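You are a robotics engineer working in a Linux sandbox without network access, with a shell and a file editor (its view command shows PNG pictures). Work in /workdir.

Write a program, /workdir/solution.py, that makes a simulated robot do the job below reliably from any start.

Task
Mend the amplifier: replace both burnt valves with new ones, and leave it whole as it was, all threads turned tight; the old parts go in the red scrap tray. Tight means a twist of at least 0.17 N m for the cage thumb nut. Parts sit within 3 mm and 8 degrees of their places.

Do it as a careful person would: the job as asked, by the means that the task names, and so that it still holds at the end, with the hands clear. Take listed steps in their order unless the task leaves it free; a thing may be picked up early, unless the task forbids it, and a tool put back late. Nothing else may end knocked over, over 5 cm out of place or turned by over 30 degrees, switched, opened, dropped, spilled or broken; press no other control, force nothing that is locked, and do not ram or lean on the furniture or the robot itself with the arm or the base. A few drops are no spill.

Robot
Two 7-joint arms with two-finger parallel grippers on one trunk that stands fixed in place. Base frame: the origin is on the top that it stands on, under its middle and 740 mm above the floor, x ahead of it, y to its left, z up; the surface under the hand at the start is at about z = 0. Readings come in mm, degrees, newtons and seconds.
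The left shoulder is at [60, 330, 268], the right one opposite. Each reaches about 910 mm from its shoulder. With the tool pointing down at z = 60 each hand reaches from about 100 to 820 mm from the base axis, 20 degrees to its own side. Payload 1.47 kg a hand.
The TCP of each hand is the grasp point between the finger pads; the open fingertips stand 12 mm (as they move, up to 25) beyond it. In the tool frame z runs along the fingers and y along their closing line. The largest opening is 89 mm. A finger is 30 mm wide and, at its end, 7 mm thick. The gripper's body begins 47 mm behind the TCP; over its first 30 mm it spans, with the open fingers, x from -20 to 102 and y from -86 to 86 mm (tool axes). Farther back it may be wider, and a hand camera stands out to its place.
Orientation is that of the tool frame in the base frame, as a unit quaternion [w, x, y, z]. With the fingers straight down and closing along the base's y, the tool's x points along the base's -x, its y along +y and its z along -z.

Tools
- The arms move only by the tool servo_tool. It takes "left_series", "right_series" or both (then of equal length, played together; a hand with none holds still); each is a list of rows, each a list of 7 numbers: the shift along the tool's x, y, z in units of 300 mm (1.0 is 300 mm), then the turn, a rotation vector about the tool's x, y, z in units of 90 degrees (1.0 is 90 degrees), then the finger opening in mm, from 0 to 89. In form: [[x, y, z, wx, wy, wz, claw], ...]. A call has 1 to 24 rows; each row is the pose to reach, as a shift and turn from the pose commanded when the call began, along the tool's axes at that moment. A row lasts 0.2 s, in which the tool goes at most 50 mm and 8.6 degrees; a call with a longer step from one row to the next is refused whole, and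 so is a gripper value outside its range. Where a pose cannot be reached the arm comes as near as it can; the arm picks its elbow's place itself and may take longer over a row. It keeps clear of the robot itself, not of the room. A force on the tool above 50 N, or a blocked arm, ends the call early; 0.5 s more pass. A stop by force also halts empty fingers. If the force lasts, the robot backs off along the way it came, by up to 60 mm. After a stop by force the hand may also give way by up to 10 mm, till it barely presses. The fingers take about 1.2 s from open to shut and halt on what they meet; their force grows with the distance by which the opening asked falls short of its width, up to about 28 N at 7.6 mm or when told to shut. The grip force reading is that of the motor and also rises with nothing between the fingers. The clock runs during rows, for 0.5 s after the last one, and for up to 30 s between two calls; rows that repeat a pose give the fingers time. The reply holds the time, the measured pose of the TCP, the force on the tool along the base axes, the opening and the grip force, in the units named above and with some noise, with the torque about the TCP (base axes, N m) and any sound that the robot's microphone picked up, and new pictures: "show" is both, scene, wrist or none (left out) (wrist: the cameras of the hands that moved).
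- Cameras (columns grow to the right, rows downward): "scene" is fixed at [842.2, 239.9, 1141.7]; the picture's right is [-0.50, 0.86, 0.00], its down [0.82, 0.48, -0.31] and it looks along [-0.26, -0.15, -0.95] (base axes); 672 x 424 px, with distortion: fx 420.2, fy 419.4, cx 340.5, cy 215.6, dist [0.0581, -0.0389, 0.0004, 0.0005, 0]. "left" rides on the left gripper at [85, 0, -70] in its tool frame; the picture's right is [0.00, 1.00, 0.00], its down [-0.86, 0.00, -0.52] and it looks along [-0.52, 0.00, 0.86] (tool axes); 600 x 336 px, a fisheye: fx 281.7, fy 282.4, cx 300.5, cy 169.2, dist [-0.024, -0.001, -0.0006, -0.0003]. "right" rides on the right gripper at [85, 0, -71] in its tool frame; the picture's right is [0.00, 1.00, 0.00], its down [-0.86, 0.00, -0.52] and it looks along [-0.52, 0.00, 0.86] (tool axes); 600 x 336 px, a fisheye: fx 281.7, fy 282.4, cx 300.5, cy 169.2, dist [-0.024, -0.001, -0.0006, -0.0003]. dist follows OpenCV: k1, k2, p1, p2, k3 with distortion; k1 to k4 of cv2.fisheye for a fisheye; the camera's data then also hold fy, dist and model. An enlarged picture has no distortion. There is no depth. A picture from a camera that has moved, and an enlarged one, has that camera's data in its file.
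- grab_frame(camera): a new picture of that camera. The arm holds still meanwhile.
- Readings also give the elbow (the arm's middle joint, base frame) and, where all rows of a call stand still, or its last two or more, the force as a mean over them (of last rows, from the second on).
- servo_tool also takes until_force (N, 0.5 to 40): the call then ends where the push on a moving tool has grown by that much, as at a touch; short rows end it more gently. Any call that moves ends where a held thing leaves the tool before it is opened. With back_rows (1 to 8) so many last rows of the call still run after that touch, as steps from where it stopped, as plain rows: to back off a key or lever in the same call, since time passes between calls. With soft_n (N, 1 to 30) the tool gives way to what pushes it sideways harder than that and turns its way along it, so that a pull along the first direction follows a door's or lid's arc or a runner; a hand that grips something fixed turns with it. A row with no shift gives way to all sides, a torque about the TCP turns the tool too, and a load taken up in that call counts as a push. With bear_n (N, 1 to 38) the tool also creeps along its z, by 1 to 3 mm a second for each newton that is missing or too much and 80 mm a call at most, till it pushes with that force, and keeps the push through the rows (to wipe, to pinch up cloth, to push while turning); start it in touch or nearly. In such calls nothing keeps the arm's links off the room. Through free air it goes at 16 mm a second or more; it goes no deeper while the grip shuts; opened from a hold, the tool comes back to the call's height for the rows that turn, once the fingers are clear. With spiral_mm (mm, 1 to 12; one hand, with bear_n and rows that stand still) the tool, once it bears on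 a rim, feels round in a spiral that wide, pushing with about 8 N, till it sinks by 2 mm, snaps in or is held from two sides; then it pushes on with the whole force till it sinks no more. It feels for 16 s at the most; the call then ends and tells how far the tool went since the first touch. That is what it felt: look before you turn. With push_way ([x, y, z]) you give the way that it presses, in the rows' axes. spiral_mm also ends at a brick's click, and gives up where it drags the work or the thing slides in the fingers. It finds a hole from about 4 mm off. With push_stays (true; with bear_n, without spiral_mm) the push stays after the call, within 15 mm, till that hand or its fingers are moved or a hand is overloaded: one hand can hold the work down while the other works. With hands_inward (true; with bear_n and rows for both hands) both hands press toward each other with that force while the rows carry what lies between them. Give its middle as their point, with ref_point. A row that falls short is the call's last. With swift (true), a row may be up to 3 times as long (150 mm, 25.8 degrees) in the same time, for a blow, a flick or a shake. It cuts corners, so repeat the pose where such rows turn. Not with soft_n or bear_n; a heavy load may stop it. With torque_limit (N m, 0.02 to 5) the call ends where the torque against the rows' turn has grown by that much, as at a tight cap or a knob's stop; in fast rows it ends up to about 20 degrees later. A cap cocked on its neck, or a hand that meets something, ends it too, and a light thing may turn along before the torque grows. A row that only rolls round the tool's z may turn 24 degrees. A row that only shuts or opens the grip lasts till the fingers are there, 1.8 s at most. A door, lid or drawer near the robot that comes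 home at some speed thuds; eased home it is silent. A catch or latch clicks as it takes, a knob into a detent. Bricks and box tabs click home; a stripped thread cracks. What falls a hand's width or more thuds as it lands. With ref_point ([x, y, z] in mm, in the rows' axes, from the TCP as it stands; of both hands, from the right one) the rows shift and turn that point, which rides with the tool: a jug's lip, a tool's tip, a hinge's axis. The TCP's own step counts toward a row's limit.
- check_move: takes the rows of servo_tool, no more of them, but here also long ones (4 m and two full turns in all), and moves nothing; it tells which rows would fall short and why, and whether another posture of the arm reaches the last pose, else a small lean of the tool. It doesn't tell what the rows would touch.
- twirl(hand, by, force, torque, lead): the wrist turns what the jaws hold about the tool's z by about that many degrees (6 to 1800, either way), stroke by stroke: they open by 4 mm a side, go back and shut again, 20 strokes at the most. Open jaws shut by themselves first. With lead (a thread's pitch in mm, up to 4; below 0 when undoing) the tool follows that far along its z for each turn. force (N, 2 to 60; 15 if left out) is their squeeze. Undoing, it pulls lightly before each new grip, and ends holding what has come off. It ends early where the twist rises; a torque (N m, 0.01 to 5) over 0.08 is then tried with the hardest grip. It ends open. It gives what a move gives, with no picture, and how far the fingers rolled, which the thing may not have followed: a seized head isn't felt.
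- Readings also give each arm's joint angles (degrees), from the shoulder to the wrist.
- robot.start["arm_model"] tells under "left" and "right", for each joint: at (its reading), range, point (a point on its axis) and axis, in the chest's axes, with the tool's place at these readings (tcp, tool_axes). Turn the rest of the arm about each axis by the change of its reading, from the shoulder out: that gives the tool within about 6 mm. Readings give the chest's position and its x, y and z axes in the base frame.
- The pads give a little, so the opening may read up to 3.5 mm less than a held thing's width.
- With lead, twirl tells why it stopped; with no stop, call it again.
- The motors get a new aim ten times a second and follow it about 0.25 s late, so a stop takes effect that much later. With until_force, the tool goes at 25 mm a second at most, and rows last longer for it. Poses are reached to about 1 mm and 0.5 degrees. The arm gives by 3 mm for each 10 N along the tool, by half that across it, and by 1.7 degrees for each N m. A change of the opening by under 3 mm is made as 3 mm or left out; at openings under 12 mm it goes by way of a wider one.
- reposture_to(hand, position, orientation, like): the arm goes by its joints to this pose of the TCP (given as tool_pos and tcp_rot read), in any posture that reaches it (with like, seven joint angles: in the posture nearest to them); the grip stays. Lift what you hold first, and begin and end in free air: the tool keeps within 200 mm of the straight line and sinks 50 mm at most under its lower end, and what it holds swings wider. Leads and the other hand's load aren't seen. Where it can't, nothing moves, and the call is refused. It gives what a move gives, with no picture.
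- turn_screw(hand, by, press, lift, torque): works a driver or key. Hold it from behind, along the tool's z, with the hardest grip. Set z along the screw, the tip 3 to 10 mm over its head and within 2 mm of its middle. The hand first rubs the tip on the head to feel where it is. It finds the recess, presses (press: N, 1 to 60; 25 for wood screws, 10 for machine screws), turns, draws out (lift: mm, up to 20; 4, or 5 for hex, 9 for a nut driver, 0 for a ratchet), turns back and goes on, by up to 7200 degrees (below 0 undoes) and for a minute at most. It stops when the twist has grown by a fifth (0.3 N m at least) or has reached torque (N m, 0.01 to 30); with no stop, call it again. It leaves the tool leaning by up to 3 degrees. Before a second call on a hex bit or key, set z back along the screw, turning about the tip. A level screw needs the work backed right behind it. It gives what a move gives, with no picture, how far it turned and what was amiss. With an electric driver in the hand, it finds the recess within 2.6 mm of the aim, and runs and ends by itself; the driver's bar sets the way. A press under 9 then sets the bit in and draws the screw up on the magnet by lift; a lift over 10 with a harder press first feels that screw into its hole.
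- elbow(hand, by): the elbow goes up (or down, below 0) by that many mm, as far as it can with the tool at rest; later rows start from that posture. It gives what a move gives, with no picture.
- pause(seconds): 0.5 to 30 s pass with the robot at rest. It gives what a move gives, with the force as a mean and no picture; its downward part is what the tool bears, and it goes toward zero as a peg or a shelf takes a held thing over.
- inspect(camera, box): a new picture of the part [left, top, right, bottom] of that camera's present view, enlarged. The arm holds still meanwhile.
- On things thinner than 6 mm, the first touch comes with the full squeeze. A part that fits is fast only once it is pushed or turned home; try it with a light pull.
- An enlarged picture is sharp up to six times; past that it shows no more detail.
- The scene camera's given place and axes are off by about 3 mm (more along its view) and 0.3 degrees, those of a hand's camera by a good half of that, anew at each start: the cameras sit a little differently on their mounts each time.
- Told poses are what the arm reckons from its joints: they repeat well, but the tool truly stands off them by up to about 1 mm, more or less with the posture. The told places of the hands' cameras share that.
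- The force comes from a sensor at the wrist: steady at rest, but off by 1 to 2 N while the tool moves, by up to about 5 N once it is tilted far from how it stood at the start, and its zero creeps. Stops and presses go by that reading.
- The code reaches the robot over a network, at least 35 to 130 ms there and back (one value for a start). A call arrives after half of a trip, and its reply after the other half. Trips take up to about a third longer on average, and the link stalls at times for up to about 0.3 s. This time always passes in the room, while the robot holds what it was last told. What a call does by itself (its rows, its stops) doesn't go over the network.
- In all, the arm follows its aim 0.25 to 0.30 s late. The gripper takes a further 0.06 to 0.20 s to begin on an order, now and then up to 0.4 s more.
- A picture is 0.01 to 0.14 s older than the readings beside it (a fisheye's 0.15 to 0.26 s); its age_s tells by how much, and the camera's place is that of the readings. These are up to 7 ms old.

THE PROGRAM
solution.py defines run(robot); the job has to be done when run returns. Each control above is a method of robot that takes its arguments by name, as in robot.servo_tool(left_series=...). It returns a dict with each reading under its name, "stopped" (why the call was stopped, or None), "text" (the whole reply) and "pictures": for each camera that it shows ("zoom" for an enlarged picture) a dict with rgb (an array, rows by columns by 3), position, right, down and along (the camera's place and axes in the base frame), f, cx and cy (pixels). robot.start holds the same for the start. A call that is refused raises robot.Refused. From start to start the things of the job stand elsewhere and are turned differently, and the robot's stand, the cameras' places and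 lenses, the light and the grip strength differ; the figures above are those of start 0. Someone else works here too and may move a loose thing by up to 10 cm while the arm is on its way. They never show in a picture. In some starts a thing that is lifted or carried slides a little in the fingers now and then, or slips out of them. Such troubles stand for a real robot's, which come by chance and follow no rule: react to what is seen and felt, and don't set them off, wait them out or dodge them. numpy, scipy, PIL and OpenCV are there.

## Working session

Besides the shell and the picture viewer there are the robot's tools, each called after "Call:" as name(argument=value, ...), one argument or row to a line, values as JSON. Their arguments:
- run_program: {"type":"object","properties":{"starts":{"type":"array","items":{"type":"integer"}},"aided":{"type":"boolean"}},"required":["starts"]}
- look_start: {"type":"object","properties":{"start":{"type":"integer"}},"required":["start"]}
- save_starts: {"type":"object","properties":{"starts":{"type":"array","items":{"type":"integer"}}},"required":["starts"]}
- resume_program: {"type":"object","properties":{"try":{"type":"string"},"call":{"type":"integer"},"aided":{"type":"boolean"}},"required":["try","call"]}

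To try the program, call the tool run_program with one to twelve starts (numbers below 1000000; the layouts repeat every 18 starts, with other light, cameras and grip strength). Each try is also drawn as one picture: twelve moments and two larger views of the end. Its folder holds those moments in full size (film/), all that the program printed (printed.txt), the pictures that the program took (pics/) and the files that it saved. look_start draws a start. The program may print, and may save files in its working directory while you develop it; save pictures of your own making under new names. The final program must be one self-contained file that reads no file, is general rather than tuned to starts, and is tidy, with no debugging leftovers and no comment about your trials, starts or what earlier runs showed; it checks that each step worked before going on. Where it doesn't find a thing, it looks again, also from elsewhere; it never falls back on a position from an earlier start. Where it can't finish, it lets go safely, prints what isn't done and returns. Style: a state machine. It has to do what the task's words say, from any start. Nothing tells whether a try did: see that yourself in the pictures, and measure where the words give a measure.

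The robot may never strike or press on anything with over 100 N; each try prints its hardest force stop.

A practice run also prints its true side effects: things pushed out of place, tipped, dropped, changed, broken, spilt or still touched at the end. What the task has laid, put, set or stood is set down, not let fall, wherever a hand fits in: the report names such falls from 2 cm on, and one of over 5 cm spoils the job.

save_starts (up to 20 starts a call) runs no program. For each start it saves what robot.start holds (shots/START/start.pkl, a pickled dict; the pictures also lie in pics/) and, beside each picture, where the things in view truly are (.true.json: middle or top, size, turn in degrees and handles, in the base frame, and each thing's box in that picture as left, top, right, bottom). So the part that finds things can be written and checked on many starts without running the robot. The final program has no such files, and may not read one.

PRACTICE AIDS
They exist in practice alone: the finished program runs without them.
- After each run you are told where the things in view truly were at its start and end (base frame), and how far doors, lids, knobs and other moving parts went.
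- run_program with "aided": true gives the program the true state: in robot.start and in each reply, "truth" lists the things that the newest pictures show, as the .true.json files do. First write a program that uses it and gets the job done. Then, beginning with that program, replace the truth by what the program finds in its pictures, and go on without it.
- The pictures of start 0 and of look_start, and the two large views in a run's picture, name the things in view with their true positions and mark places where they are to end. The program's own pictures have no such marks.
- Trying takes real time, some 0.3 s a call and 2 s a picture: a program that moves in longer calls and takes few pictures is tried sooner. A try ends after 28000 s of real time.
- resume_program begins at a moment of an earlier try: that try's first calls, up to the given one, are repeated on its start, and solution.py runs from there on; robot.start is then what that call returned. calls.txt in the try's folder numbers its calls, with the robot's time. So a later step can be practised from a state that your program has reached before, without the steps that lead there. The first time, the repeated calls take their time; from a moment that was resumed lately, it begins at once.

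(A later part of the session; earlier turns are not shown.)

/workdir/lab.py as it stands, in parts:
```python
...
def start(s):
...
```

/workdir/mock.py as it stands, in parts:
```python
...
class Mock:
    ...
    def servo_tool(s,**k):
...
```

View /workdir/v/c1.png

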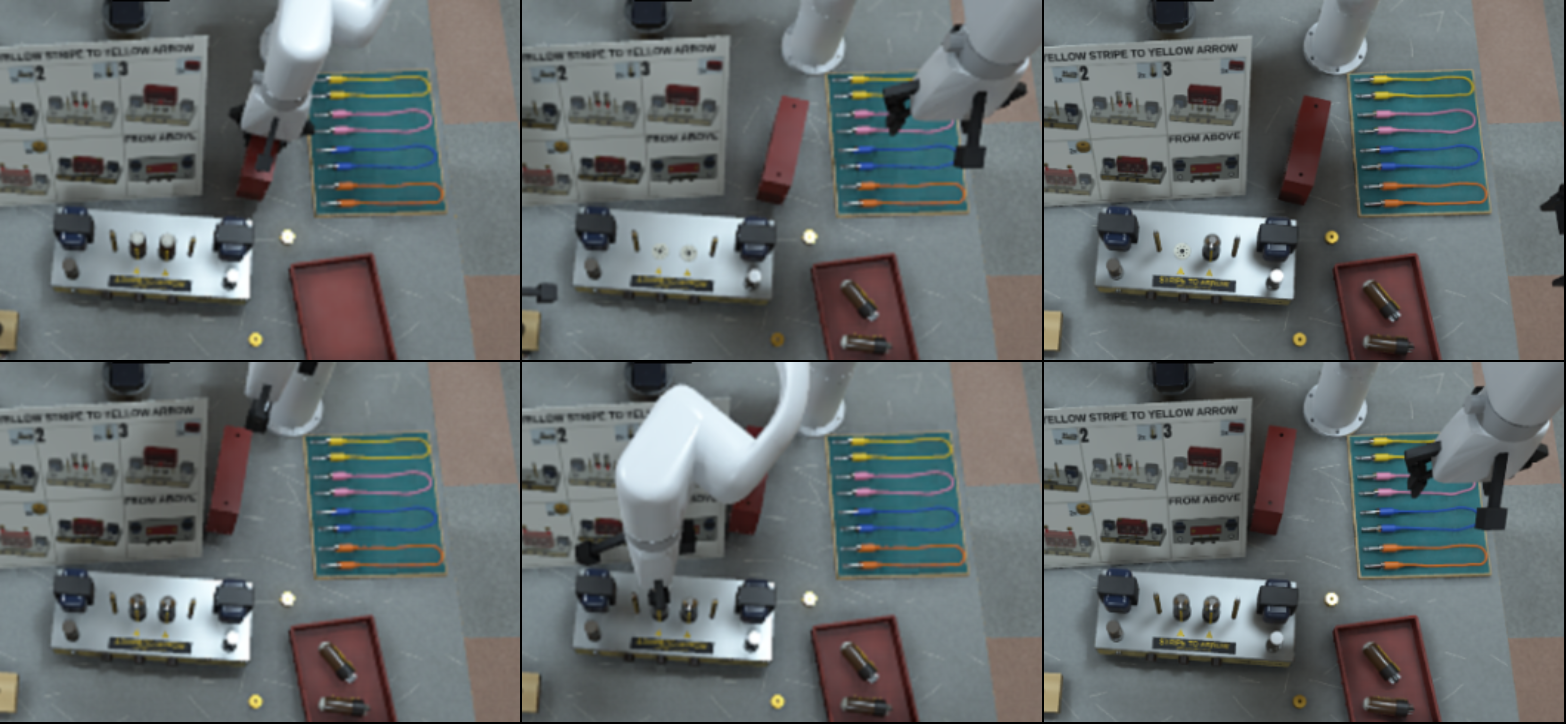

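```bash
cd /workdir; echo ----; for r in runs/03[2345]*/trace.txt; do grep -h "torque_limit" $r | grep -v "torque_limit=0.13$" | grep -v "torque_limit=0.13 *$" | sed -E 's/.* (l\[[0-9]+\]) .* T(\[[^]]*\]) op ([0-9.]+)[^ ]* j\[[^]]*,(-?[0-9]+)\] torque_limit=([0-9.]{3,5})[0-9]*(.{0,30}).*/\2 j\4 lim\5/' | sed -E 's/\[[^,]*,[^,]*,([^]]*)\]/T\1/' | tr '\n' '|'; echo " $r"; done | cut -c1-260 | tail -22; sed -n 120,215p src/b_arm.py
```

```text
----
T0.01 j26 lim0.13|T-0.32 j23 lim0.26|T-0.31 j27 lim0.13| runs/032_start123/trace.txt
T-0.34 j24 lim0.13|T-0.07 j7 lim0.13|T-0.24 j6 lim0.18| runs/032_start124/trace.txt
T-0.04 j29 lim0.13|T-0.21 j11 lim0.21|T-0.22 j10 lim0.12|T-0.37 j27 lim0.13| runs/032_start125/trace.txt
T0.0 j28 lim0.13|T-0.24 j8 lim0.25|T-0.12 j27 lim0.13|T-0.27 j26 lim0.13| runs/032_start126/trace.txt
T-0.22 j29 lim0.13|T-0.19 j31 lim0.13|T-0.2 j30 lim0.12|T-0.22 j29 lim0.12| runs/032_start127/trace.txt
T-0.07 j34 lim0.13|T-0.22 j32 lim0.18|T-0.35 j27 lim0.13| runs/032_start130/trace.txt
T-0.06 j30 lim0.13|T-0.29 j28 lim0.19|T0.01 j20 lim0.13|T-0.15 j-1 lim0.26|T-0.27 j-1 lim0.12| runs/032_start131/trace.txt
T-0.02 j-27 lim0.13|T-0.01 j-95 lim0.23|T-0.03 j-138 lim0.24|T0.02 j-166 lim0.22|T-0.03 j-82 lim0.13|T-0.24 j-101 lim0.22|T-0.03 j-52 lim0.13|T-0.01 j-118 lim0.22|T0.06 j-164 lim0.24|T0.0 j51 lim0.13|T-0.26 j32 lim0.25| runs/032_start132/trace.txt
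T-0.35 j28 lim0.13|T-0.02 j30 lim0.13|T-0.23 j8 lim0.23| runs/032_start135/trace.txt
 runs/034_start126/trace.txt
T-0.3 j29 lim0.13|T-0.03 j26 lim0.13|T-0.11 j16 lim0.22|T-0.12 j15 lim0.14|T-0.04 j15 lim0.13|T0.0 j15 lim0.21|T-0.01 j15 lim0.25|T0.0 j14 lim0.24|T0.1 j139 lim0.13|T0.04 j138 lim0.28|T0.02 j138 lim0.28|T0.02 j137 lim0.27|T0.03 j136 lim0.27|T-0.04 j132 lim0.28
T-0.02 j28 lim0.13|T-0.19 j6 lim0.23|T-0.27 j6 lim0.12|T-0.18 j32 lim0.13|T-0.11 j31 lim0.12|T-0.16 j30 lim0.14|T-0.15 j30 lim0.12|T-0.18 j29 lim0.12|T-0.27 j28 lim0.12| runs/035_start129/trace.txt
T-0.08 j27 lim0.13|T-0.29 j25 lim0.169|T-0.07 j13 lim0.13|T-0.29 j10 lim0.18| runs/035_start133/trace.txt
T-0.01 j28 lim0.13|T-0.25 j6 lim0.24|T0.0 j26 lim0.13|T-0.2 j5 lim0.25|T-0.2 j4 lim0.12|T-0.26 j3 lim0.12| runs/035_start134/trace.txt
T-0.39 j14 lim0.13|T-0.33 j35 lim0.13| runs/035_start136/trace.txt
T-0.05 j27 lim0.13|T-0.26 j25 lim0.2|T-0.03 j32 lim0.13|T-0.04 j29 lim0.22|T-0.2 j28 lim0.21|T-0.26 j27 lim0.12| runs/035_start137/trace.txt
T-0.2 j26 lim0.13|T-0.27 j21 lim0.12|T-0.04 j26 lim0.13|T-0.3 j24 lim0.21| runs/035_start138/trace.txt
T-0.18 j29 lim0.13|T-0.25 j19 lim0.12|T-0.03 j27 lim0.13|T-0.22 j7 lim0.22| runs/035_start139/trace.txt
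T-0.27 j14 lim0.13|T-0.03 j27 lim0.13|T-0.09 j18 lim0.22|T-0.05 j17 lim0.16|T0.18 j17 lim0.2|T-0.05 j16 lim0.28|T-0.01 j15 lim0.2|T-0.02 j15 lim0.24|T-0.32 j156 lim0.13| runs/035_start142/trace.txt
T0.01 j21 lim0.13|T-0.22 j-1 lim0.26|T-0.02 j18 lim0.13|T-0.22 j0 lim0.23| runs/035_start143/trace.txt
 runs/035_start144/trace.txt
T-0.21 j29 lim0.13|T-0.09 j18 lim0.12|T0.06 j16 lim0.16|T0.08 j16 lim0.28|T0.11 j16 lim0.28|T0.05 j13 lim0.28|T0.05 j12 lim0.28|T0.05 j144 lim0.13|T0.05 j143 lim0.28|T-0.01 j142 lim0.28|T0.03 j142 lim0.24|T0.03 j141 lim0.28|T-0.01 j141 lim0.28|T0.0 j140 lim0.2
    def shape(self, with_camera=True):
        """Boxes round the arm as it stands."""
        tool, points = self.pose, self.chain.forward(self.joints)[1]
        boxes = [rod(points[a], points[b], radius) for a, b, radius in ((0, 2, 68), (3, 4, 85), (4, 6, 56))]
        boxes += [rod(points[0] * (1, 1, 0), points[0], 65), box(tool, (-54, 38), (-60, 60), (-150, -55))]
        return boxes + self.finger_boxes() + ([box(tool, (30, 104), (-30, 30), (-120, -47))] if with_camera else [])

    def play(self, steps, **options):
        """Runs (pose, opening) rows. Returns why the call was stopped, or None."""
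        for first in range(0, len(steps), 24):
            part, rows, roll = steps[first:first + 24], [], np.zeros(3)
            for pose, claw in part:
                shift = self.aim.inverse() * pose
                w = rotvec(shift.R)
                if norm(w) > 1e-6 and norm(w - roll) > 180:
                    w = w - 360 * unit(w)
                roll = w
                rows.append([*map(float, shift.p / 300), *map(float, w / 90), float(claw)])
            stopped = self.link.call("servo_tool", **{f"{self.side}_series": rows}, **options)["stopped"]
            way = [self.aim] + [pose for pose, _ in part]
            self.aim, self.claw = part[-1]
            distance, angle = self.aim.gap(self.pose)
            if stopped and "row's line" in stopped:
                self.aim = self.nearest_on(way)
            elif stopped or "bear_n" in options or (distance > 15 or angle > 5) and norm(self.force) < 10:
                self.aim = self.pose
            if stopped:
                return stopped
        return None

    def reposture(self, joints):
        """Brings the arm to about these joint angles with the tool where it is, unless the robot finds no way."""
        x, y, z, w = map(float, Rotation.from_matrix(self.aim.R).as_quat())
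        try:
            return self.link.call("reposture_to", hand=self.side, position=self.aim.p.tolist(),
                                  orientation=[w, x, y, z], like=joints.tolist())["stopped"]
        except self.link.robot.Refused:
            return None

    def nearest_on(self, way):
        """The pose on a chain of rows that is nearest to the measured one."""
        here = self.pose
        poses = [a.toward(b, share) for a, b in zip(way, way[1:]) for share in np.linspace(0, 1, 41)]
        return min(poses, key=lambda pose: math.hypot(*pose.gap(here)))

    def line(self, start, end, claw, step=45.0, twist=8.0):
        distance, angle = start.gap(end)
        count = max(1, math.ceil(distance / step), math.ceil(angle / twist))
        return [(start.toward(end, k / count), claw) for k in range(1, count + 1)]

    def go(self, *poses, claw=None, step=45.0, twist=8.0, rest=0, **options):
        """Moves through the poses on straight lines."""
        claw = self.claw if claw is None else claw
        steps, start = [], self.aim
        for pose in poses:
            steps += self.line(start, pose, claw, step, twist)
            start = pose
        return self.play(steps + steps[-1:] * rest, **options)

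    def arm_room(self, joints, obstacles):
        """The room that the forearm has to spare from one list of boxes, and the upper arm from the other."""
        points = self.chain.forward(joints)[1]
        return vec(distance_to(obstacles[0], np.linspace(points[3], points[4], 8)).min() - 95,
                   distance_to(obstacles[1], np.linspace(points[0], points[2], 13)[4:]).min() - 85)

    def column_gap(self, pose):
        """How near the gripper and its camera come to the axis of the arm's own column."""
        corners = pose([(102, 0, -70), (0, 60, -100), (0, -60, -100), (-54, 0, -100)])
        return np.linalg.norm((corners - self.chain.shoulder)[:, :2], axis=1).min()

    def course(self, goal, start, joints, obstacles=((), ())):
        """The poses on a straight way to the goal and the joint angles at its end, or None.

        It rolls the way round that keeps the wrist off its stop, never lets the wrist straighten out, keeps the
        arm off the obstacles and the gripper off the column."""
        swing = unit(np.cross(start.R[:, 2], goal.R[:, 2])) * angle_between(start.R[:, 2], goal.R[:, 2])
        roll = rotvec((from_rotvec(swing) @ start.R).T @ goal.R)[2]

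        def way(twist):
            count = max(1, math.ceil(norm(goal.p - start.p) / 45), math.ceil(abs(twist) / 20 + norm(swing) / 10))
            return [Pose(start.p + s * (goal.p - start.p), from_rotvec(s * swing) @ start.R @ turn(EZ, s * twist))
                    for s in np.arange(1, count + 1) / count]

        least_bend, least_room = min(18.0, joints[5]), np.minimum(0, self.arm_room(joints, obstacles) - 3)
        for pose in way(roll)[-1::-2][::-1]:
            joints = self.chain.solve(pose, joints)
            if joints is None or joints[5] < least_bend or np.any(self.arm_room(joints, obstacles) < least_room):
                return None
        tool, _, axes = self.chain.forward(joints)
        roll += (wrap(joints[6]) - joints[6]) * np.sign(axes[6] @ tool.R[:, 2])
        joints[6] = wrap(joints[6])
        poses, least_gap = way(roll), min(110, self.column_gap(start) - 3)
        if abs(joints[6]) > self.chain.high[6] or min(map(self.column_gap, poses)) < least_gap:
            return None
        return poses, joints
```

```bash
cd /workdir && for s in 189 187; do echo $s; tail -62 runs/038_start$s/calls.txt | awk '{d=$2-p; p=$2; printf "%s:%s%.1f ",$1,($4=="inspect"?"I":""),d}'; echo; done
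```

```text
189
247:492.4 248:3.8 249:4.3 250:1.5 251:4.4 252:5.3 253:1.3 254:3.6 255:4.3 256:1.3 257:4.1 258:4.7 259:1.2 260:3.7 261:4.6 262:1.4 263:2.2 264:1.3 265:1.0 266:1.0 267:1.1 268:0.8 269:I0.1 270:5.2 271:I0.2 272:0.8 273:2.7 274:1.5 275:1.2 276:3.6 277:2.2 278:1.1 279:I0.1 280:I0.2 281:1.1 282:1.9 283:0.9 284:4.1 285:4.6 286:1.2 287:3.7 288:4.5 289:1.2 290:3.7 291:4.2 292:1.5 293:3.7 294:4.2 295:1.3 296:3.8 297:4.3 298:1.5 299:3.6 300:4.6 301:1.6 302:2.2 303:1.8 304:1.1 305:1.0 306:I0.2 307:2.7 308:1.1 
187
431:725.9 432:4.3 433:1.4 434:4.4 435:4.3 436:1.2 437:4.4 438:4.3 439:1.4 440:3.6 441:4.3 442:1.3 443:3.6 444:4.4 445:1.3 446:2.1 447:1.2 448:0.8 449:1.2 450:1.1 451:0.8 452:I0.0 453:3.7 454:1.5 455:1.4 456:I0.1 457:0.8 458:2.8 459:1.4 460:1.1 461:1.8 462:1.6 463:2.1 464:1.0 465:I0.1 466:I0.0 467:1.0 468:2.1 469:0.7 470:4.4 471:4.4 472:1.2 473:3.5 474:4.4 475:1.4 476:4.0 477:4.3 478:1.2 479:4.0 480:4.3 481:1.2 482:3.6 483:4.4 484:1.2 485:3.5 486:4.4 487:1.4 488:2.1 489:0.9 490:1.0 491:I0.0 492:3.1 
```

```bash
cd /workdir && cat > solution.py <<'E'
def run(robot):
    def show(tag, r):
        print(tag, r["left_wrist_torque"], r["left_wrist_force"], r["left_joint angles"][6], r["left_opening"], r.get("stopped"),
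              [t["yaw"] for t in r.get("truth", []) if "nut" in t["name"]])
    show("start", robot.start)
    show("pause", robot.pause(seconds=1))
    for k in range(10):
        r = robot.servo_tool(left_series=[[0, 0, 0, 0, 0, 0.5 / 90, 10.8]] * 2)
        show(k, r)
        if r["left_wrist_torque"][2] < -0.33:
            break
    show("pause", robot.pause(seconds=1))
    show("open", robot.servo_tool(left_series=[[0, 0, 0, 0, 0, 0, 32.8]]))
E
```

```text
(no output)
```

Call:
resume_program(
  try="038_start189",
  call=266,
  aided=true,
)

```text
start 189: the program ran to its end; ended at 562 s after 13 calls; force stops 0; side effects: none; picture: runs/039_start189/film.png
truly, at the start (base frame, mm): amplifier chassis middle [522.0, 124.0, 77.0], turned 74.0 degrees; valve cage middle [515.0, 125.0, 96.0], turned 74.0 degrees; new valve middle [650.0, -261.0, 54.0], turned 98.0 degrees; new valve middle [713.0, -220.0, 16.0], turned -9.0 degrees; cage thumb nut middle [497.0, 60.0, 149.0], turned 74.0 degrees; cage thumb nut middle [534.0, 191.0, 149.0], turned 74.0 degrees; burnt valve middle [508.0, 100.0, 84.0], turned 74.0 degrees; burnt valve middle [522.0, 151.0, 84.0], turned 74.0 degrees; red scrap tray top [680.0, 431.0, 3.0], turned 87.0 degrees; amplifier leaflet middle [269.0, 163.0, 133.0], turned 87.0 degrees; green band t-shirt middle [461.0, -494.0, 46.0], its own corners (two of the hem, then the upper outer ends) [[363.0, -451.0, 2.0], [395.0, -470.0, 1.0], [365.0, -534.0, 30.0], [365.0, -519.0, 4.0]], the middle of its top edge [520.0, -515.0, 79.0], 13% lying open; orange jack plug middle [398.0, 496.0, 16.0], turned 1.0 degrees; orange jack plug middle [364.0, 496.0, 16.0], turned 0.0 degrees; blue jack plug middle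 [324.0, 496.0, 16.0], turned 178.0 degrees; blue jack plug middle [290.0, 496.0, 16.0], turned 1.0 degrees; pink jack plug middle [250.0, 496.0, 16.0], turned 178.0 degrees
truly, at the end (base frame, mm): amplifier chassis middle [522.0, 124.0, 77.0], turned 74.0 degrees; valve cage middle [515.0, 126.0, 96.0], turned 74.0 degrees; new valve middle [523.0, 150.0, 85.0], turned 74.0 degrees; new valve middle [509.0, 100.0, 84.0], turned 74.0 degrees; cage thumb nut middle [506.0, 402.0, 6.0], turned 152.0 degrees; cage thumb nut middle [534.0, 191.0, 149.0], turned -112.0 degrees; burnt valve middle [629.0, 427.0, 18.0], turned 137.0 degrees; burnt valve middle [698.0, 440.0, 19.0], turned -44.0 degrees; red scrap tray top [680.0, 431.0, 3.0], turned 87.0 degrees; amplifier leaflet middle [269.0, 163.0, 133.0], turned 87.0 degrees; red scrap tray middle [680.0, 431.0, 15.0], turned 87.0 degrees; green band t-shirt middle [461.0, -494.0, 46.0], its own corners (two of the hem, then the upper outer ends) [[363.0, -451.0, 2.0], [395.0, -470.0, 1.0], [365.0, -534.0, 30.0], [365.0, -519.0, 4.0]], the middle of its top edge [520.0, -515.0, 79.0], 13% lying open; orange jack plug middle [398.0, 496.0, 16.0], turned 1.0 degrees; orange jack plug middle [364.0, 496.0, 16.0], turned 0.0 degrees; blue jack plug middle [324.0, 496.0, 16.0], turned 178.0 degrees; blue jack plug middle [290.0, 496.0, 16.0], turned 1.0 degrees
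start [-0.07, 0.11, -0.02] [0.3, -0.3, 0.3] 16.7 23.2 stopped in row 2 (left hand): the torque grew by the amount asked; the commanded pose is now the measured one [152.0, -111.0]
pause [-0.13, 0.15, 0.03] [0.3, -0.1, 0.2] 16.9 23.2 None [152.0, -111.0]
0 [-0.21, 0.17, 0.19] [0.2, 0.2, 0.3] 16.8 23.2 None [152.0, -111.0]
1 [-0.16, 0.19, 0.19] [0.4, -0.1, 0.3] 16.3 23.7 None [152.0, -111.0]
2 [0.05, 0.06, 0.46] [0.5, 0.2, 0.2] 15.8 23.7 None [152.0, -111.0]
3 [0.09, 0.02, 0.26] [0.2, -0.2, 0.0] 15.2 23.7 None [152.0, -112.0]
4 [-0.09, 0.14, 0.2] [0.5, -0.2, 0.0] 14.7 23.7 None [152.0, -112.0]
5 [-0.19, 0.16, 0.18] [0.5, 0.0, 0.0] 14.2 23.7 None [152.0, -112.0]
6 [0.08, 0.0, 0.4] [0.4, 0.1, 0.0] 13.7 23.7 None [152.0, -112.0]
7 [-0.12, 0.07, 0.21] [0.0, -0.2, 0.0] 13.2 23.7 None [152.0, -112.0]
8 [0.04, 0.0, 0.4] [0.5, 0.0, -0.1] 12.6 23.9 None [152.0, -112.0]
9 [-0.09, 0.08, 0.37] [0.5, 0.4, -0.2] 12.0 23.9 None [152.0, -112.0]
pause [-0.03, 0.06, 0.32] [0.6, 0.5, -0.2] 11.8 23.9 None [152.0, -112.0]
open [-0.08, 0.06, 0.0] [0.3, 0.5, -0.2] 11.8 32.9 None [152.0, -112.0]
```

```bash
cd /workdir && cat > solution.py <<'E'
def run(robot):
    def show(tag, r):
        print(tag, "T", r["left_wrist_torque"], "Fz", r["left_wrist_force"][2], "j", r["left_joint angles"][6], "op", r["left_opening"], r.get("stopped") or "",
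              [t["yaw"] for t in r.get("truth", []) if "nut" in t["name"]][1:])
    def roll(deg, n=1, rest=4):
        rows = [[0, 0, 0, 0, 0, deg * (k + 1) / n / 90, 10.8] for k in range(n)]
        return robot.servo_tool(left_series=rows + rows[-1:] * rest, show="scene")
    show("start", robot.start)
    j = robot.start["left_joint angles"][6]
    show("run", roll(j - 75, 10))
    for k in range(14):
        r = roll(5)
        show(k, r)
    for k in range(3):
        show("pause", robot.pause(seconds=1))
    for k in range(8):
        show(("back", k), roll(-3))
    show("open", robot.servo_tool(left_series=[[0, 0, 0, 0, 0, 0, 32.8]]))
E
```

```text
(no output)
```

Call:
resume_program(
  try="038_start189",
  call=262,
  aided=true,
)

```text
start 189: the program ran to its end; ended at 590 s after 27 calls; force stops 0; side effects: none; picture: runs/040_start189/film.png
truly, at the start (base frame, mm): amplifier chassis middle [522.0, 124.0, 77.0], turned 74.0 degrees; valve cage middle [515.0, 125.0, 96.0], turned 74.0 degrees; new valve middle [650.0, -261.0, 54.0], turned 98.0 degrees; new valve middle [713.0, -220.0, 16.0], turned -9.0 degrees; cage thumb nut middle [497.0, 60.0, 149.0], turned 74.0 degrees; cage thumb nut middle [534.0, 191.0, 149.0], turned 74.0 degrees; burnt valve middle [508.0, 100.0, 84.0], turned 74.0 degrees; burnt valve middle [522.0, 151.0, 84.0], turned 74.0 degrees; red scrap tray top [680.0, 431.0, 3.0], turned 87.0 degrees; amplifier leaflet middle [269.0, 163.0, 133.0], turned 87.0 degrees; green band t-shirt middle [461.0, -494.0, 46.0], its own corners (two of the hem, then the upper outer ends) [[363.0, -451.0, 2.0], [395.0, -470.0, 1.0], [365.0, -534.0, 30.0], [365.0, -519.0, 4.0]], the middle of its top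 edge [520.0, -515.0, 79.0], 13% lying open; orange jack plug middle [398.0, 496.0, 16.0], turned 1.0 degrees; orange jack plug middle [364.0, 496.0, 16.0], turned 0.0 degrees; blue jack plug middle [324.0, 496.0, 16.0], turned 178.0 degrees; blue jack plug middle [290.0, 496.0, 16.0], turned 1.0 degrees; pink jack plug middle [250.0, 496.0, 16.0], turned 178.0 degrees
truly, at the end (base frame, mm): amplifier chassis middle [522.0, 124.0, 77.0], turned 74.0 degrees; valve cage middle [515.0, 126.0, 96.0], turned 74.0 degrees; new valve middle [523.0, 150.0, 85.0], turned 74.0 degrees; new valve middle [509.0, 100.0, 84.0], turned 74.0 degrees; cage thumb nut middle [506.0, 402.0, 6.0], turned 152.0 degrees; cage thumb nut middle [534.0, 191.0, 149.0], turned -103.0 degrees; burnt valve middle [629.0, 427.0, 18.0], turned 137.0 degrees; burnt valve middle [698.0, 440.0, 19.0], turned -44.0 degrees; red scrap tray top [680.0, 431.0, 3.0], turned 87.0 degrees; amplifier leaflet middle [269.0, 163.0, 133.0], turned 87.0 degrees; red scrap tray middle [680.0, 431.0, 15.0], turned 87.0 degrees; green band t-shirt middle [461.0, -494.0, 46.0], its own corners (two of the hem, then the upper outer ends) [[363.0, -451.0, 2.0], [395.0, -470.0, 1.0], [365.0, -534.0, 30.0], [365.0, -519.0, 4.0]], the middle of its top edge [520.0, -515.0, 79.0], 13% lying open; orange jack plug middle [398.0, 496.0, 16.0], turned 1.0 degrees; orange jack plug middle [364.0, 496.0, 16.0], turned 0.0 degrees; blue jack plug middle [324.0, 496.0, 16.0], turned 178.0 degrees; blue jack plug middle [290.0, 496.0, 16.0], turned 1.0 degrees
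start T [0.0, 0.05, -0.01] Fz -0.1 j 168.1 op 23.2  [39.0]
run T [-0.01, 0.05, 0.02] Fz 0.1 j 75.3 op 23.2  [-54.0]
0 T [-0.02, 0.07, 0.03] Fz 0.1 j 70.4 op 23.2  [-59.0]
1 T [-0.02, 0.11, 0.02] Fz 0.0 j 65.4 op 23.2  [-64.0]
2 T [-0.04, 0.07, 0.02] Fz -0.1 j 60.3 op 23.2  [-69.0]
3 T [0.01, 0.06, -0.01] Fz -0.6 j 55.7 op 23.2  [-74.0]
4 T [0.03, 0.08, 0.02] Fz -0.1 j 50.6 op 23.2  [-80.0]
5 T [0.05, 0.01, 0.01] Fz -0.1 j 45.9 op 23.2  [-84.0]
6 T [-0.06, -0.09, -0.04] Fz 0.0 j 41.1 op 23.2  [-89.0]
7 T [-0.07, 0.06, 0.01] Fz -0.1 j 36.1 op 23.2  [-94.0]
8 T [0.13, -0.01, 0.16] Fz -0.2 j 31.0 op 23.2  [-98.0]
9 T [0.15, -0.04, 0.17] Fz -0.1 j 26.2 op 23.2  [-102.0]
10 T [-0.09, 0.09, 0.12] Fz 0.0 j 21.5 op 23.7  [-106.0]
11 T [0.17, -0.07, 0.31] Fz -0.3 j 16.7 op 23.7  [-108.0]
12 T [-0.1, 0.06, 0.05] Fz 0.2 j 11.3 op 24.4  [-108.0]
13 T [-0.03, 0.01, 0.26] Fz 0.0 j 6.3 op 24.8  [-109.0]
pause T [-0.03, 0.0, 0.21] Fz 0.2 j 6.2 op 24.8  [-109.0]
pause T [0.07, -0.04, 0.04] Fz 0.1 j 6.2 op 24.8  [-109.0]
pause T [-0.14, 0.01, 0.15] Fz -0.1 j 6.2 op 24.8  [-109.0]
('back', 0) T [0.09, -0.06, 0.21] Fz -0.2 j 9.2 op 24.4  [-109.0]
('back', 1) T [-0.17, 0.09, 0.0] Fz -0.1 j 12.1 op 24.4  [-109.0]
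('back', 2) T [-0.14, 0.08, 0.01] Fz -0.1 j 15.1 op 23.9  [-109.0]
('back', 3) T [0.09, -0.02, 0.28] Fz -0.2 j 18.1 op 23.7  [-109.0]
('back', 4) T [-0.13, 0.05, -0.04] Fz -0.3 j 20.8 op 23.2  [-109.0]
('back', 5) T [-0.09, 0.02, -0.36] Fz 0.1 j 23.4 op 23.2  [-108.0]
('back', 6) T [-0.11, 0.03, -0.3] Fz -0.3 j 26.3 op 23.7  [-106.0]
('back', 7) T [-0.01, 0.14, -0.28] Fz -0.4 j 29.7 op 23.7  [-103.0]
open T [0.03, 0.01, 0.0] Fz 0.6 j 29.6 op 32.4  [-103.0]
```

```bash
cd /workdir && cat > solution.py <<'E'
import numpy as np
def run(robot):
    def yaw(r): return [t["yaw"] for t in r.get("truth", []) if "nut" in t["name"]][1:]
    def show(tag, r, n=10):
        T = [robot.pause(seconds=0.5)["left_wrist_torque"][2] for _ in range(n)]
        print(tag, "j", r["left_joint angles"][6], "op", r["left_opening"], "yaw", yaw(r), "first", r["left_wrist_torque"][2], "mean %.2f sd %.2f" % (np.mean(T), np.std(T)), "halves %.2f %.2f" % (np.mean(T[:n//2]), np.mean(T[n//2:])), (r.get("stopped") or "")[:40])
    def roll(deg, n=1, rest=1, **k):
        rows = [[0, 0, 0, 0, 0, deg * (k + 1) / n / 90, 10.8] for k in range(n)]
        return robot.servo_tool(left_series=rows + rows[-1:] * rest, show="scene", **k)
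    j = robot.start["left_joint angles"][6]
    show("run", roll(j - 42, 10), 4)
    for k in range(12):
        show(k, roll(2.5))
    for k in range(14):
        show(("back", k), roll(-2.5))
E
```

```text
(no output)
```

Call:
resume_program(
  try="038_start189",
  call=262,
  aided=true,
)

```text
start 189: the program ran to its end; ended at 876 s after 291 calls; force stops 0; side effects: head nut1 is still touched; picture: runs/041_start189/film.png
truly, at the start (base frame, mm): amplifier chassis middle [522.0, 124.0, 77.0], turned 74.0 degrees; valve cage middle [515.0, 125.0, 96.0], turned 74.0 degrees; new valve middle [650.0, -261.0, 54.0], turned 98.0 degrees; new valve middle [713.0, -220.0, 16.0], turned -9.0 degrees; cage thumb nut middle [497.0, 60.0, 149.0], turned 74.0 degrees; cage thumb nut middle [534.0, 191.0, 149.0], turned 74.0 degrees; burnt valve middle [508.0, 100.0, 84.0], turned 74.0 degrees; burnt valve middle [522.0, 151.0, 84.0], turned 74.0 degrees; red scrap tray top [680.0, 431.0, 3.0], turned 87.0 degrees; amplifier leaflet middle [269.0, 163.0, 133.0], turned 87.0 degrees; green band t-shirt middle [461.0, -494.0, 46.0], its own corners (two of the hem, then the upper outer ends) [[363.0, -451.0, 2.0], [395.0, -470.0, 1.0], [365.0, -534.0, 30.0], [365.0, -519.0, 4.0]], the middle of its top edge [520.0, -515.0, 79.0], 13% lying open; orange jack plug middle [398.0, 496.0, 16.0], turned 1.0 degrees; orange jack plug middle [364.0, 496.0, 16.0], turned 0.0 degrees; blue jack plug middle [324.0, 496.0, 16.0], turned 178.0 degrees; blue jack plug middle [290.0, 496.0, 16.0], turned 1.0 degrees; pink jack plug middle [250.0, 496.0, 16.0], turned 178.0 degrees
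truly, at the end (base frame, mm): amplifier chassis middle [521.0, 124.0, 77.0], turned 74.0 degrees; valve cage middle [515.0, 126.0, 96.0], turned 74.0 degrees; new valve middle [522.0, 151.0, 84.0], turned 74.0 degrees; new valve middle [509.0, 100.0, 84.0], turned 74.0 degrees; cage thumb nut middle [506.0, 402.0, 6.0], turned 152.0 degrees; cage thumb nut middle [533.0, 191.0, 149.0], turned -82.0 degrees; burnt valve middle [629.0, 427.0, 18.0], turned 137.0 degrees; burnt valve middle [698.0, 440.0, 19.0], turned -44.0 degrees; red scrap tray top [680.0, 431.0, 3.0], turned 87.0 degrees; amplifier leaflet middle [269.0, 163.0, 133.0], turned 87.0 degrees; red scrap tray middle [680.0, 431.0, 15.0], turned 87.0 degrees; green band t-shirt middle [461.0, -494.0, 46.0], its own corners (two of the hem, then the upper outer ends) [[363.0, -451.0, 2.0], [395.0, -470.0, 1.0], [365.0, -534.0, 30.0], [365.0, -519.0, 4.0]], the middle of its top edge [520.0, -515.0, 79.0], 13% lying open; orange jack plug middle [398.0, 496.0, 16.0], turned 1.0 degrees; orange jack plug middle [364.0, 496.0, 16.0], turned 0.0 degrees; blue jack plug middle [324.0, 496.0, 16.0], turned 178.0 degrees; blue jack plug middle [290.0, 496.0, 16.0], turned 1.0 degrees
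run j 42.1 op 23.2 yaw [-87.0] first -0.03 mean -0.02 sd 0.04 halves -0.05 0.02 
0 j 39.9 op 23.2 yaw [-90.0] first 0.02 mean -0.01 sd 0.06 halves -0.02 0.01 
1 j 37.7 op 23.2 yaw [-92.0] first 0.13 mean 0.01 sd 0.07 halves 0.04 -0.02 
2 j 35.4 op 23.2 yaw [-94.0] first 0.13 mean 0.01 sd 0.07 halves 0.03 -0.01 
3 j 32.9 op 23.2 yaw [-97.0] first 0.11 mean 0.06 sd 0.09 halves 0.05 0.08 
4 j 30.6 op 23.2 yaw [-99.0] first 0.12 mean 0.06 sd 0.10 halves 0.08 0.04 
5 j 28.3 op 23.2 yaw [-101.0] first 0.17 mean 0.08 sd 0.10 halves 0.10 0.07 
6 j 25.7 op 23.2 yaw [-103.0] first 0.36 mean 0.14 sd 0.09 halves 0.14 0.15 
7 j 23.2 op 23.2 yaw [-105.0] first 0.3 mean 0.15 sd 0.08 halves 0.15 0.14 
8 j 21.0 op 23.7 yaw [-106.0] first 0.41 mean 0.25 sd 0.10 halves 0.27 0.22 
9 j 18.8 op 23.7 yaw [-108.0] first 0.37 mean 0.14 sd 0.07 halves 0.17 0.11 
10 j 15.7 op 23.7 yaw [-109.0] first 0.24 mean 0.19 sd 0.11 halves 0.20 0.19 
11 j 13.7 op 23.9 yaw [-110.0] first 0.32 mean 0.17 sd 0.09 halves 0.23 0.12 
('back', 0) j 15.2 op 23.7 yaw [-110.0] first 0.02 mean 0.16 sd 0.09 halves 0.16 0.16 
('back', 1) j 17.7 op 23.2 yaw [-111.0] first -0.12 mean 0.02 sd 0.06 halves 0.04 -0.00 
('back', 2) j 19.9 op 23.2 yaw [-111.0] first -0.26 mean -0.12 sd 0.06 halves -0.15 -0.09 
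('back', 3) j 22.3 op 23.7 yaw [-111.0] first -0.38 mean -0.19 sd 0.06 halves -0.24 -0.14 
('back', 4) j 24.9 op 23.7 yaw [-109.0] first -0.31 mean -0.17 sd 0.07 halves -0.14 -0.20 
('back', 5) j 26.9 op 23.7 yaw [-107.0] first -0.45 mean -0.14 sd 0.04 halves -0.17 -0.12 
('back', 6) j 29.7 op 23.7 yaw [-104.0] first -0.21 mean -0.15 sd 0.04 halves -0.15 -0.15 
('back', 7) j 32.3 op 23.7 yaw [-101.0] first -0.21 mean -0.15 sd 0.05 halves -0.15 -0.14 
('back', 8) j 34.9 op 23.7 yaw [-98.0] first -0.21 mean -0.15 sd 0.04 halves -0.17 -0.12 
('back', 9) j 37.7 op 23.7 yaw [-94.0] first -0.13 mean -0.07 sd 0.05 halves -0.08 -0.07 
('back', 10) j 40.2 op 23.2 yaw [-91.0] first 0.02 mean -0.04 sd 0.05 halves -0.05 -0.04 
('back', 11) j 42.9 op 23.2 yaw [-88.0] first 0.01 mean -0.01 sd 0.03 halves -0.01 -0.01 
('back', 12) j 45.5 op 23.2 yaw [-85.0] first -0.01 mean -0.01 sd 0.01 halves -0.00 -0.01 
('back', 13) j 48.0 op 23.2 yaw [-82.0] first -0.03 mean -0.04 sd 0.00 halves -0.04 -0.04
```

```bash
cd /workdir
for s in 186 185; do echo $s; tail -66 runs/038_start$s/calls.txt | awk '{d=$2-p; p=$2; printf "%s:%s%.1f ",$1,($4=="inspect"?"I":""),d}'; echo; done
cat > solution.py <<'E'
import numpy as np
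def run(robot):
    def yaw(r): return [t["yaw"] for t in r.get("truth", []) if "nut" in t["name"] and t["centre"][2] > 100]
    r = robot.start
    print("start", r["left_wrist_torque"][2], r["left_joint angles"][6], r["left_opening"], r["left_grip_force"], yaw(r), r.get("stopped"))
    for k in range(26):
        r = robot.servo_tool(left_series=[[0, 0, 0, 0, 0, 3 / 90, 10.8]], show="scene" if k % 2 == 0 else "none")
        print(k, "T", r["left_wrist_torque"][2], "j", r["left_joint angles"][6], "op", r["left_opening"], yaw(r) if k % 2 == 0 else "")
    r = robot.servo_tool(left_series=[[0, 0, 0, 0, 0, 0, 32.8]], show="scene")
    print("open", r["left_wrist_torque"][2], yaw(r))
E
```

```text
186
252:484.2 253:4.4 254:1.2 255:5.0 256:4.4 257:1.2 258:4.4 259:4.2 260:1.4 261:2.5 262:1.2 263:0.8 264:I0.1 265:5.4 266:I0.1 267:0.8 268:0.8 269:2.6 270:1.4 271:1.3 272:1.6 273:1.6 274:1.3 275:2.1 276:1.0 277:I0.1 278:I0.1 279:1.1 280:0.8 281:2.0 282:1.0 283:2.4 284:1.6 285:1.6 286:0.8 287:I0.1 288:2.3 289:0.8 290:0.8 291:2.4 292:1.2 293:0.8 294:4.0 295:4.3 296:1.4 297:4.1 298:4.5 299:1.4 300:4.0 301:4.4 302:1.4 303:3.6 304:4.2 305:1.4 306:4.0 307:4.4 308:1.2 309:4.4 310:4.3 311:1.4 312:2.5 313:1.0 314:1.7 315:1.6 316:I0.1 317:3.8 
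185
256:472.5 257:4.1 258:4.6 259:1.4 260:4.8 261:4.3 262:1.4 263:4.8 264:4.2 265:1.6 266:4.4 267:4.4 268:1.2 269:4.8 270:4.6 271:1.4 272:4.0 273:4.4 274:1.3 275:2.5 276:0.9 277:0.9 278:1.2 279:1.0 280:I0.0 281:5.3 282:I0.0 283:0.9 284:0.7 285:2.8 286:1.4 287:1.2 288:2.8 289:2.2 290:1.0 291:I0.1 292:I0.0 293:1.0 294:0.8 295:2.0 296:0.8 297:4.4 298:4.2 299:1.2 300:4.8 301:4.3 302:1.2 303:3.6 304:4.3 305:1.4 306:4.4 307:4.4 308:1.3 309:4.4 310:4.4 311:1.4 312:4.4 313:4.4 314:2.1 315:2.2 316:1.8 317:1.7 318:0.8 319:I0.1 320:3.0 321:1.6 
```

Call:
resume_program(
  try="038_start186",
  call=261,
  aided=true,
)

```text
start 186: the program ran to its end; ended at 536 s after 27 calls; force stops 0; side effects: none; picture: runs/042_start186/film.png
truly, at the start (base frame, mm): amplifier chassis middle [585.0, 65.0, 77.0], turned 98.0 degrees; valve cage middle [579.0, 64.0, 96.0], turned 98.0 degrees; new valve middle [596.0, -294.0, 54.0], turned 87.0 degrees; new valve middle [601.0, -220.0, 54.0], turned 87.0 degrees; cage thumb nut middle [588.0, -3.0, 149.0], turned 98.0 degrees; cage thumb nut middle [569.0, 131.0, 149.0], turned 98.0 degrees; burnt valve middle [582.0, 38.0, 84.0], turned 98.0 degrees; burnt valve middle [575.0, 90.0, 84.0], turned 98.0 degrees; red scrap tray top [612.0, 372.0, 3.0], turned 96.0 degrees; amplifier leaflet middle [221.0, 31.0, 133.0], turned 105.0 degrees; valve block middle [599.0, -257.0, 12.0], turned 87.0 degrees
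truly, at the end (base frame, mm): amplifier chassis middle [585.0, 65.0, 77.0], turned 98.0 degrees; valve cage middle [578.0, 65.0, 96.0], turned 98.0 degrees; new valve middle [582.0, 38.0, 85.0], turned 98.0 degrees; new valve middle [575.0, 90.0, 84.0], turned 98.0 degrees; cage thumb nut middle [435.0, 270.0, 6.0], turned 159.0 degrees; cage thumb nut middle [569.0, 131.0, 149.0], turned -69.0 degrees; burnt valve middle [639.0, 361.0, 19.0], turned 12.0 degrees; burnt valve middle [584.0, 378.0, 19.0], turned -48.0 degrees; red scrap tray top [612.0, 372.0, 3.0], turned 96.0 degrees; red scrap tray middle [612.0, 372.0, 15.0], turned 96.0 degrees; green band t-shirt middle [412.0, -544.0, 46.0], its own corners (two of the hem, then the upper outer ends) [[313.0, -501.0, 2.0], [345.0, -519.0, 1.0], [315.0, -583.0, 30.0], [315.0, -569.0, 4.0]], the middle of its top edge [470.0, -565.0, 79.0], 13% lying open; amplifier leaflet middle [229.0, 24.0, 133.0], turned 104.0 degrees; valve block middle [598.0, -257.0, 12.0], turned 87.0 degrees; orange jack plug middle [348.0, 446.0, 16.0], turned 1.0 degrees; orange jack plug middle [314.0, 446.0, 16.0], turned 0.0 degrees
start -0.22 30.4 23.1 27.5 [-61.0] stopped in row 8 (left hand): the torque grew by the amount asked; the commanded pose is now the measured one
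0 T 0.29 j 28.2 op 23.1 [-61.0]
1 T 0.37 j 25.5 op 23.1 
2 T 0.38 j 22.5 op 23.1 [-66.0]
3 T 0.47 j 19.5 op 23.8 
4 T 0.42 j 16.5 op 24.1 [-67.0]
5 T 0.38 j 13.6 op 24.4 
6 T 0.35 j 10.9 op 24.4 [-68.0]
7 T 0.33 j 7.9 op 24.8 
8 T 0.27 j 4.8 op 24.8 [-68.0]
9 T 0.25 j 1.5 op 24.8 
10 T 0.21 j -1.1 op 24.8 [-68.0]
11 T 0.17 j -4.0 op 24.8 
12 T 0.14 j -7.0 op 24.8 [-68.0]
13 T 0.1 j -10.2 op 24.4 
14 T 0.04 j -13.3 op 24.4 [-68.0]
15 T 0.02 j -16.2 op 24.1 
16 T 0.02 j -19.2 op 23.8 [-68.0]
17 T 0.24 j -21.3 op 23.1 
18 T 0.39 j -24.1 op 23.8 [-68.0]
19 T 0.42 j -26.9 op 24.1 
20 T 0.39 j -29.9 op 24.1 [-68.0]
21 T 0.36 j -32.9 op 24.4 
22 T 0.25 j -36.1 op 24.8 [-69.0]
23 T 0.26 j -39.1 op 24.8 
24 T 0.22 j -42.1 op 24.8 [-69.0]
25 T 0.22 j -45.0 op 24.8 
open 0.0 [-69.0]
```

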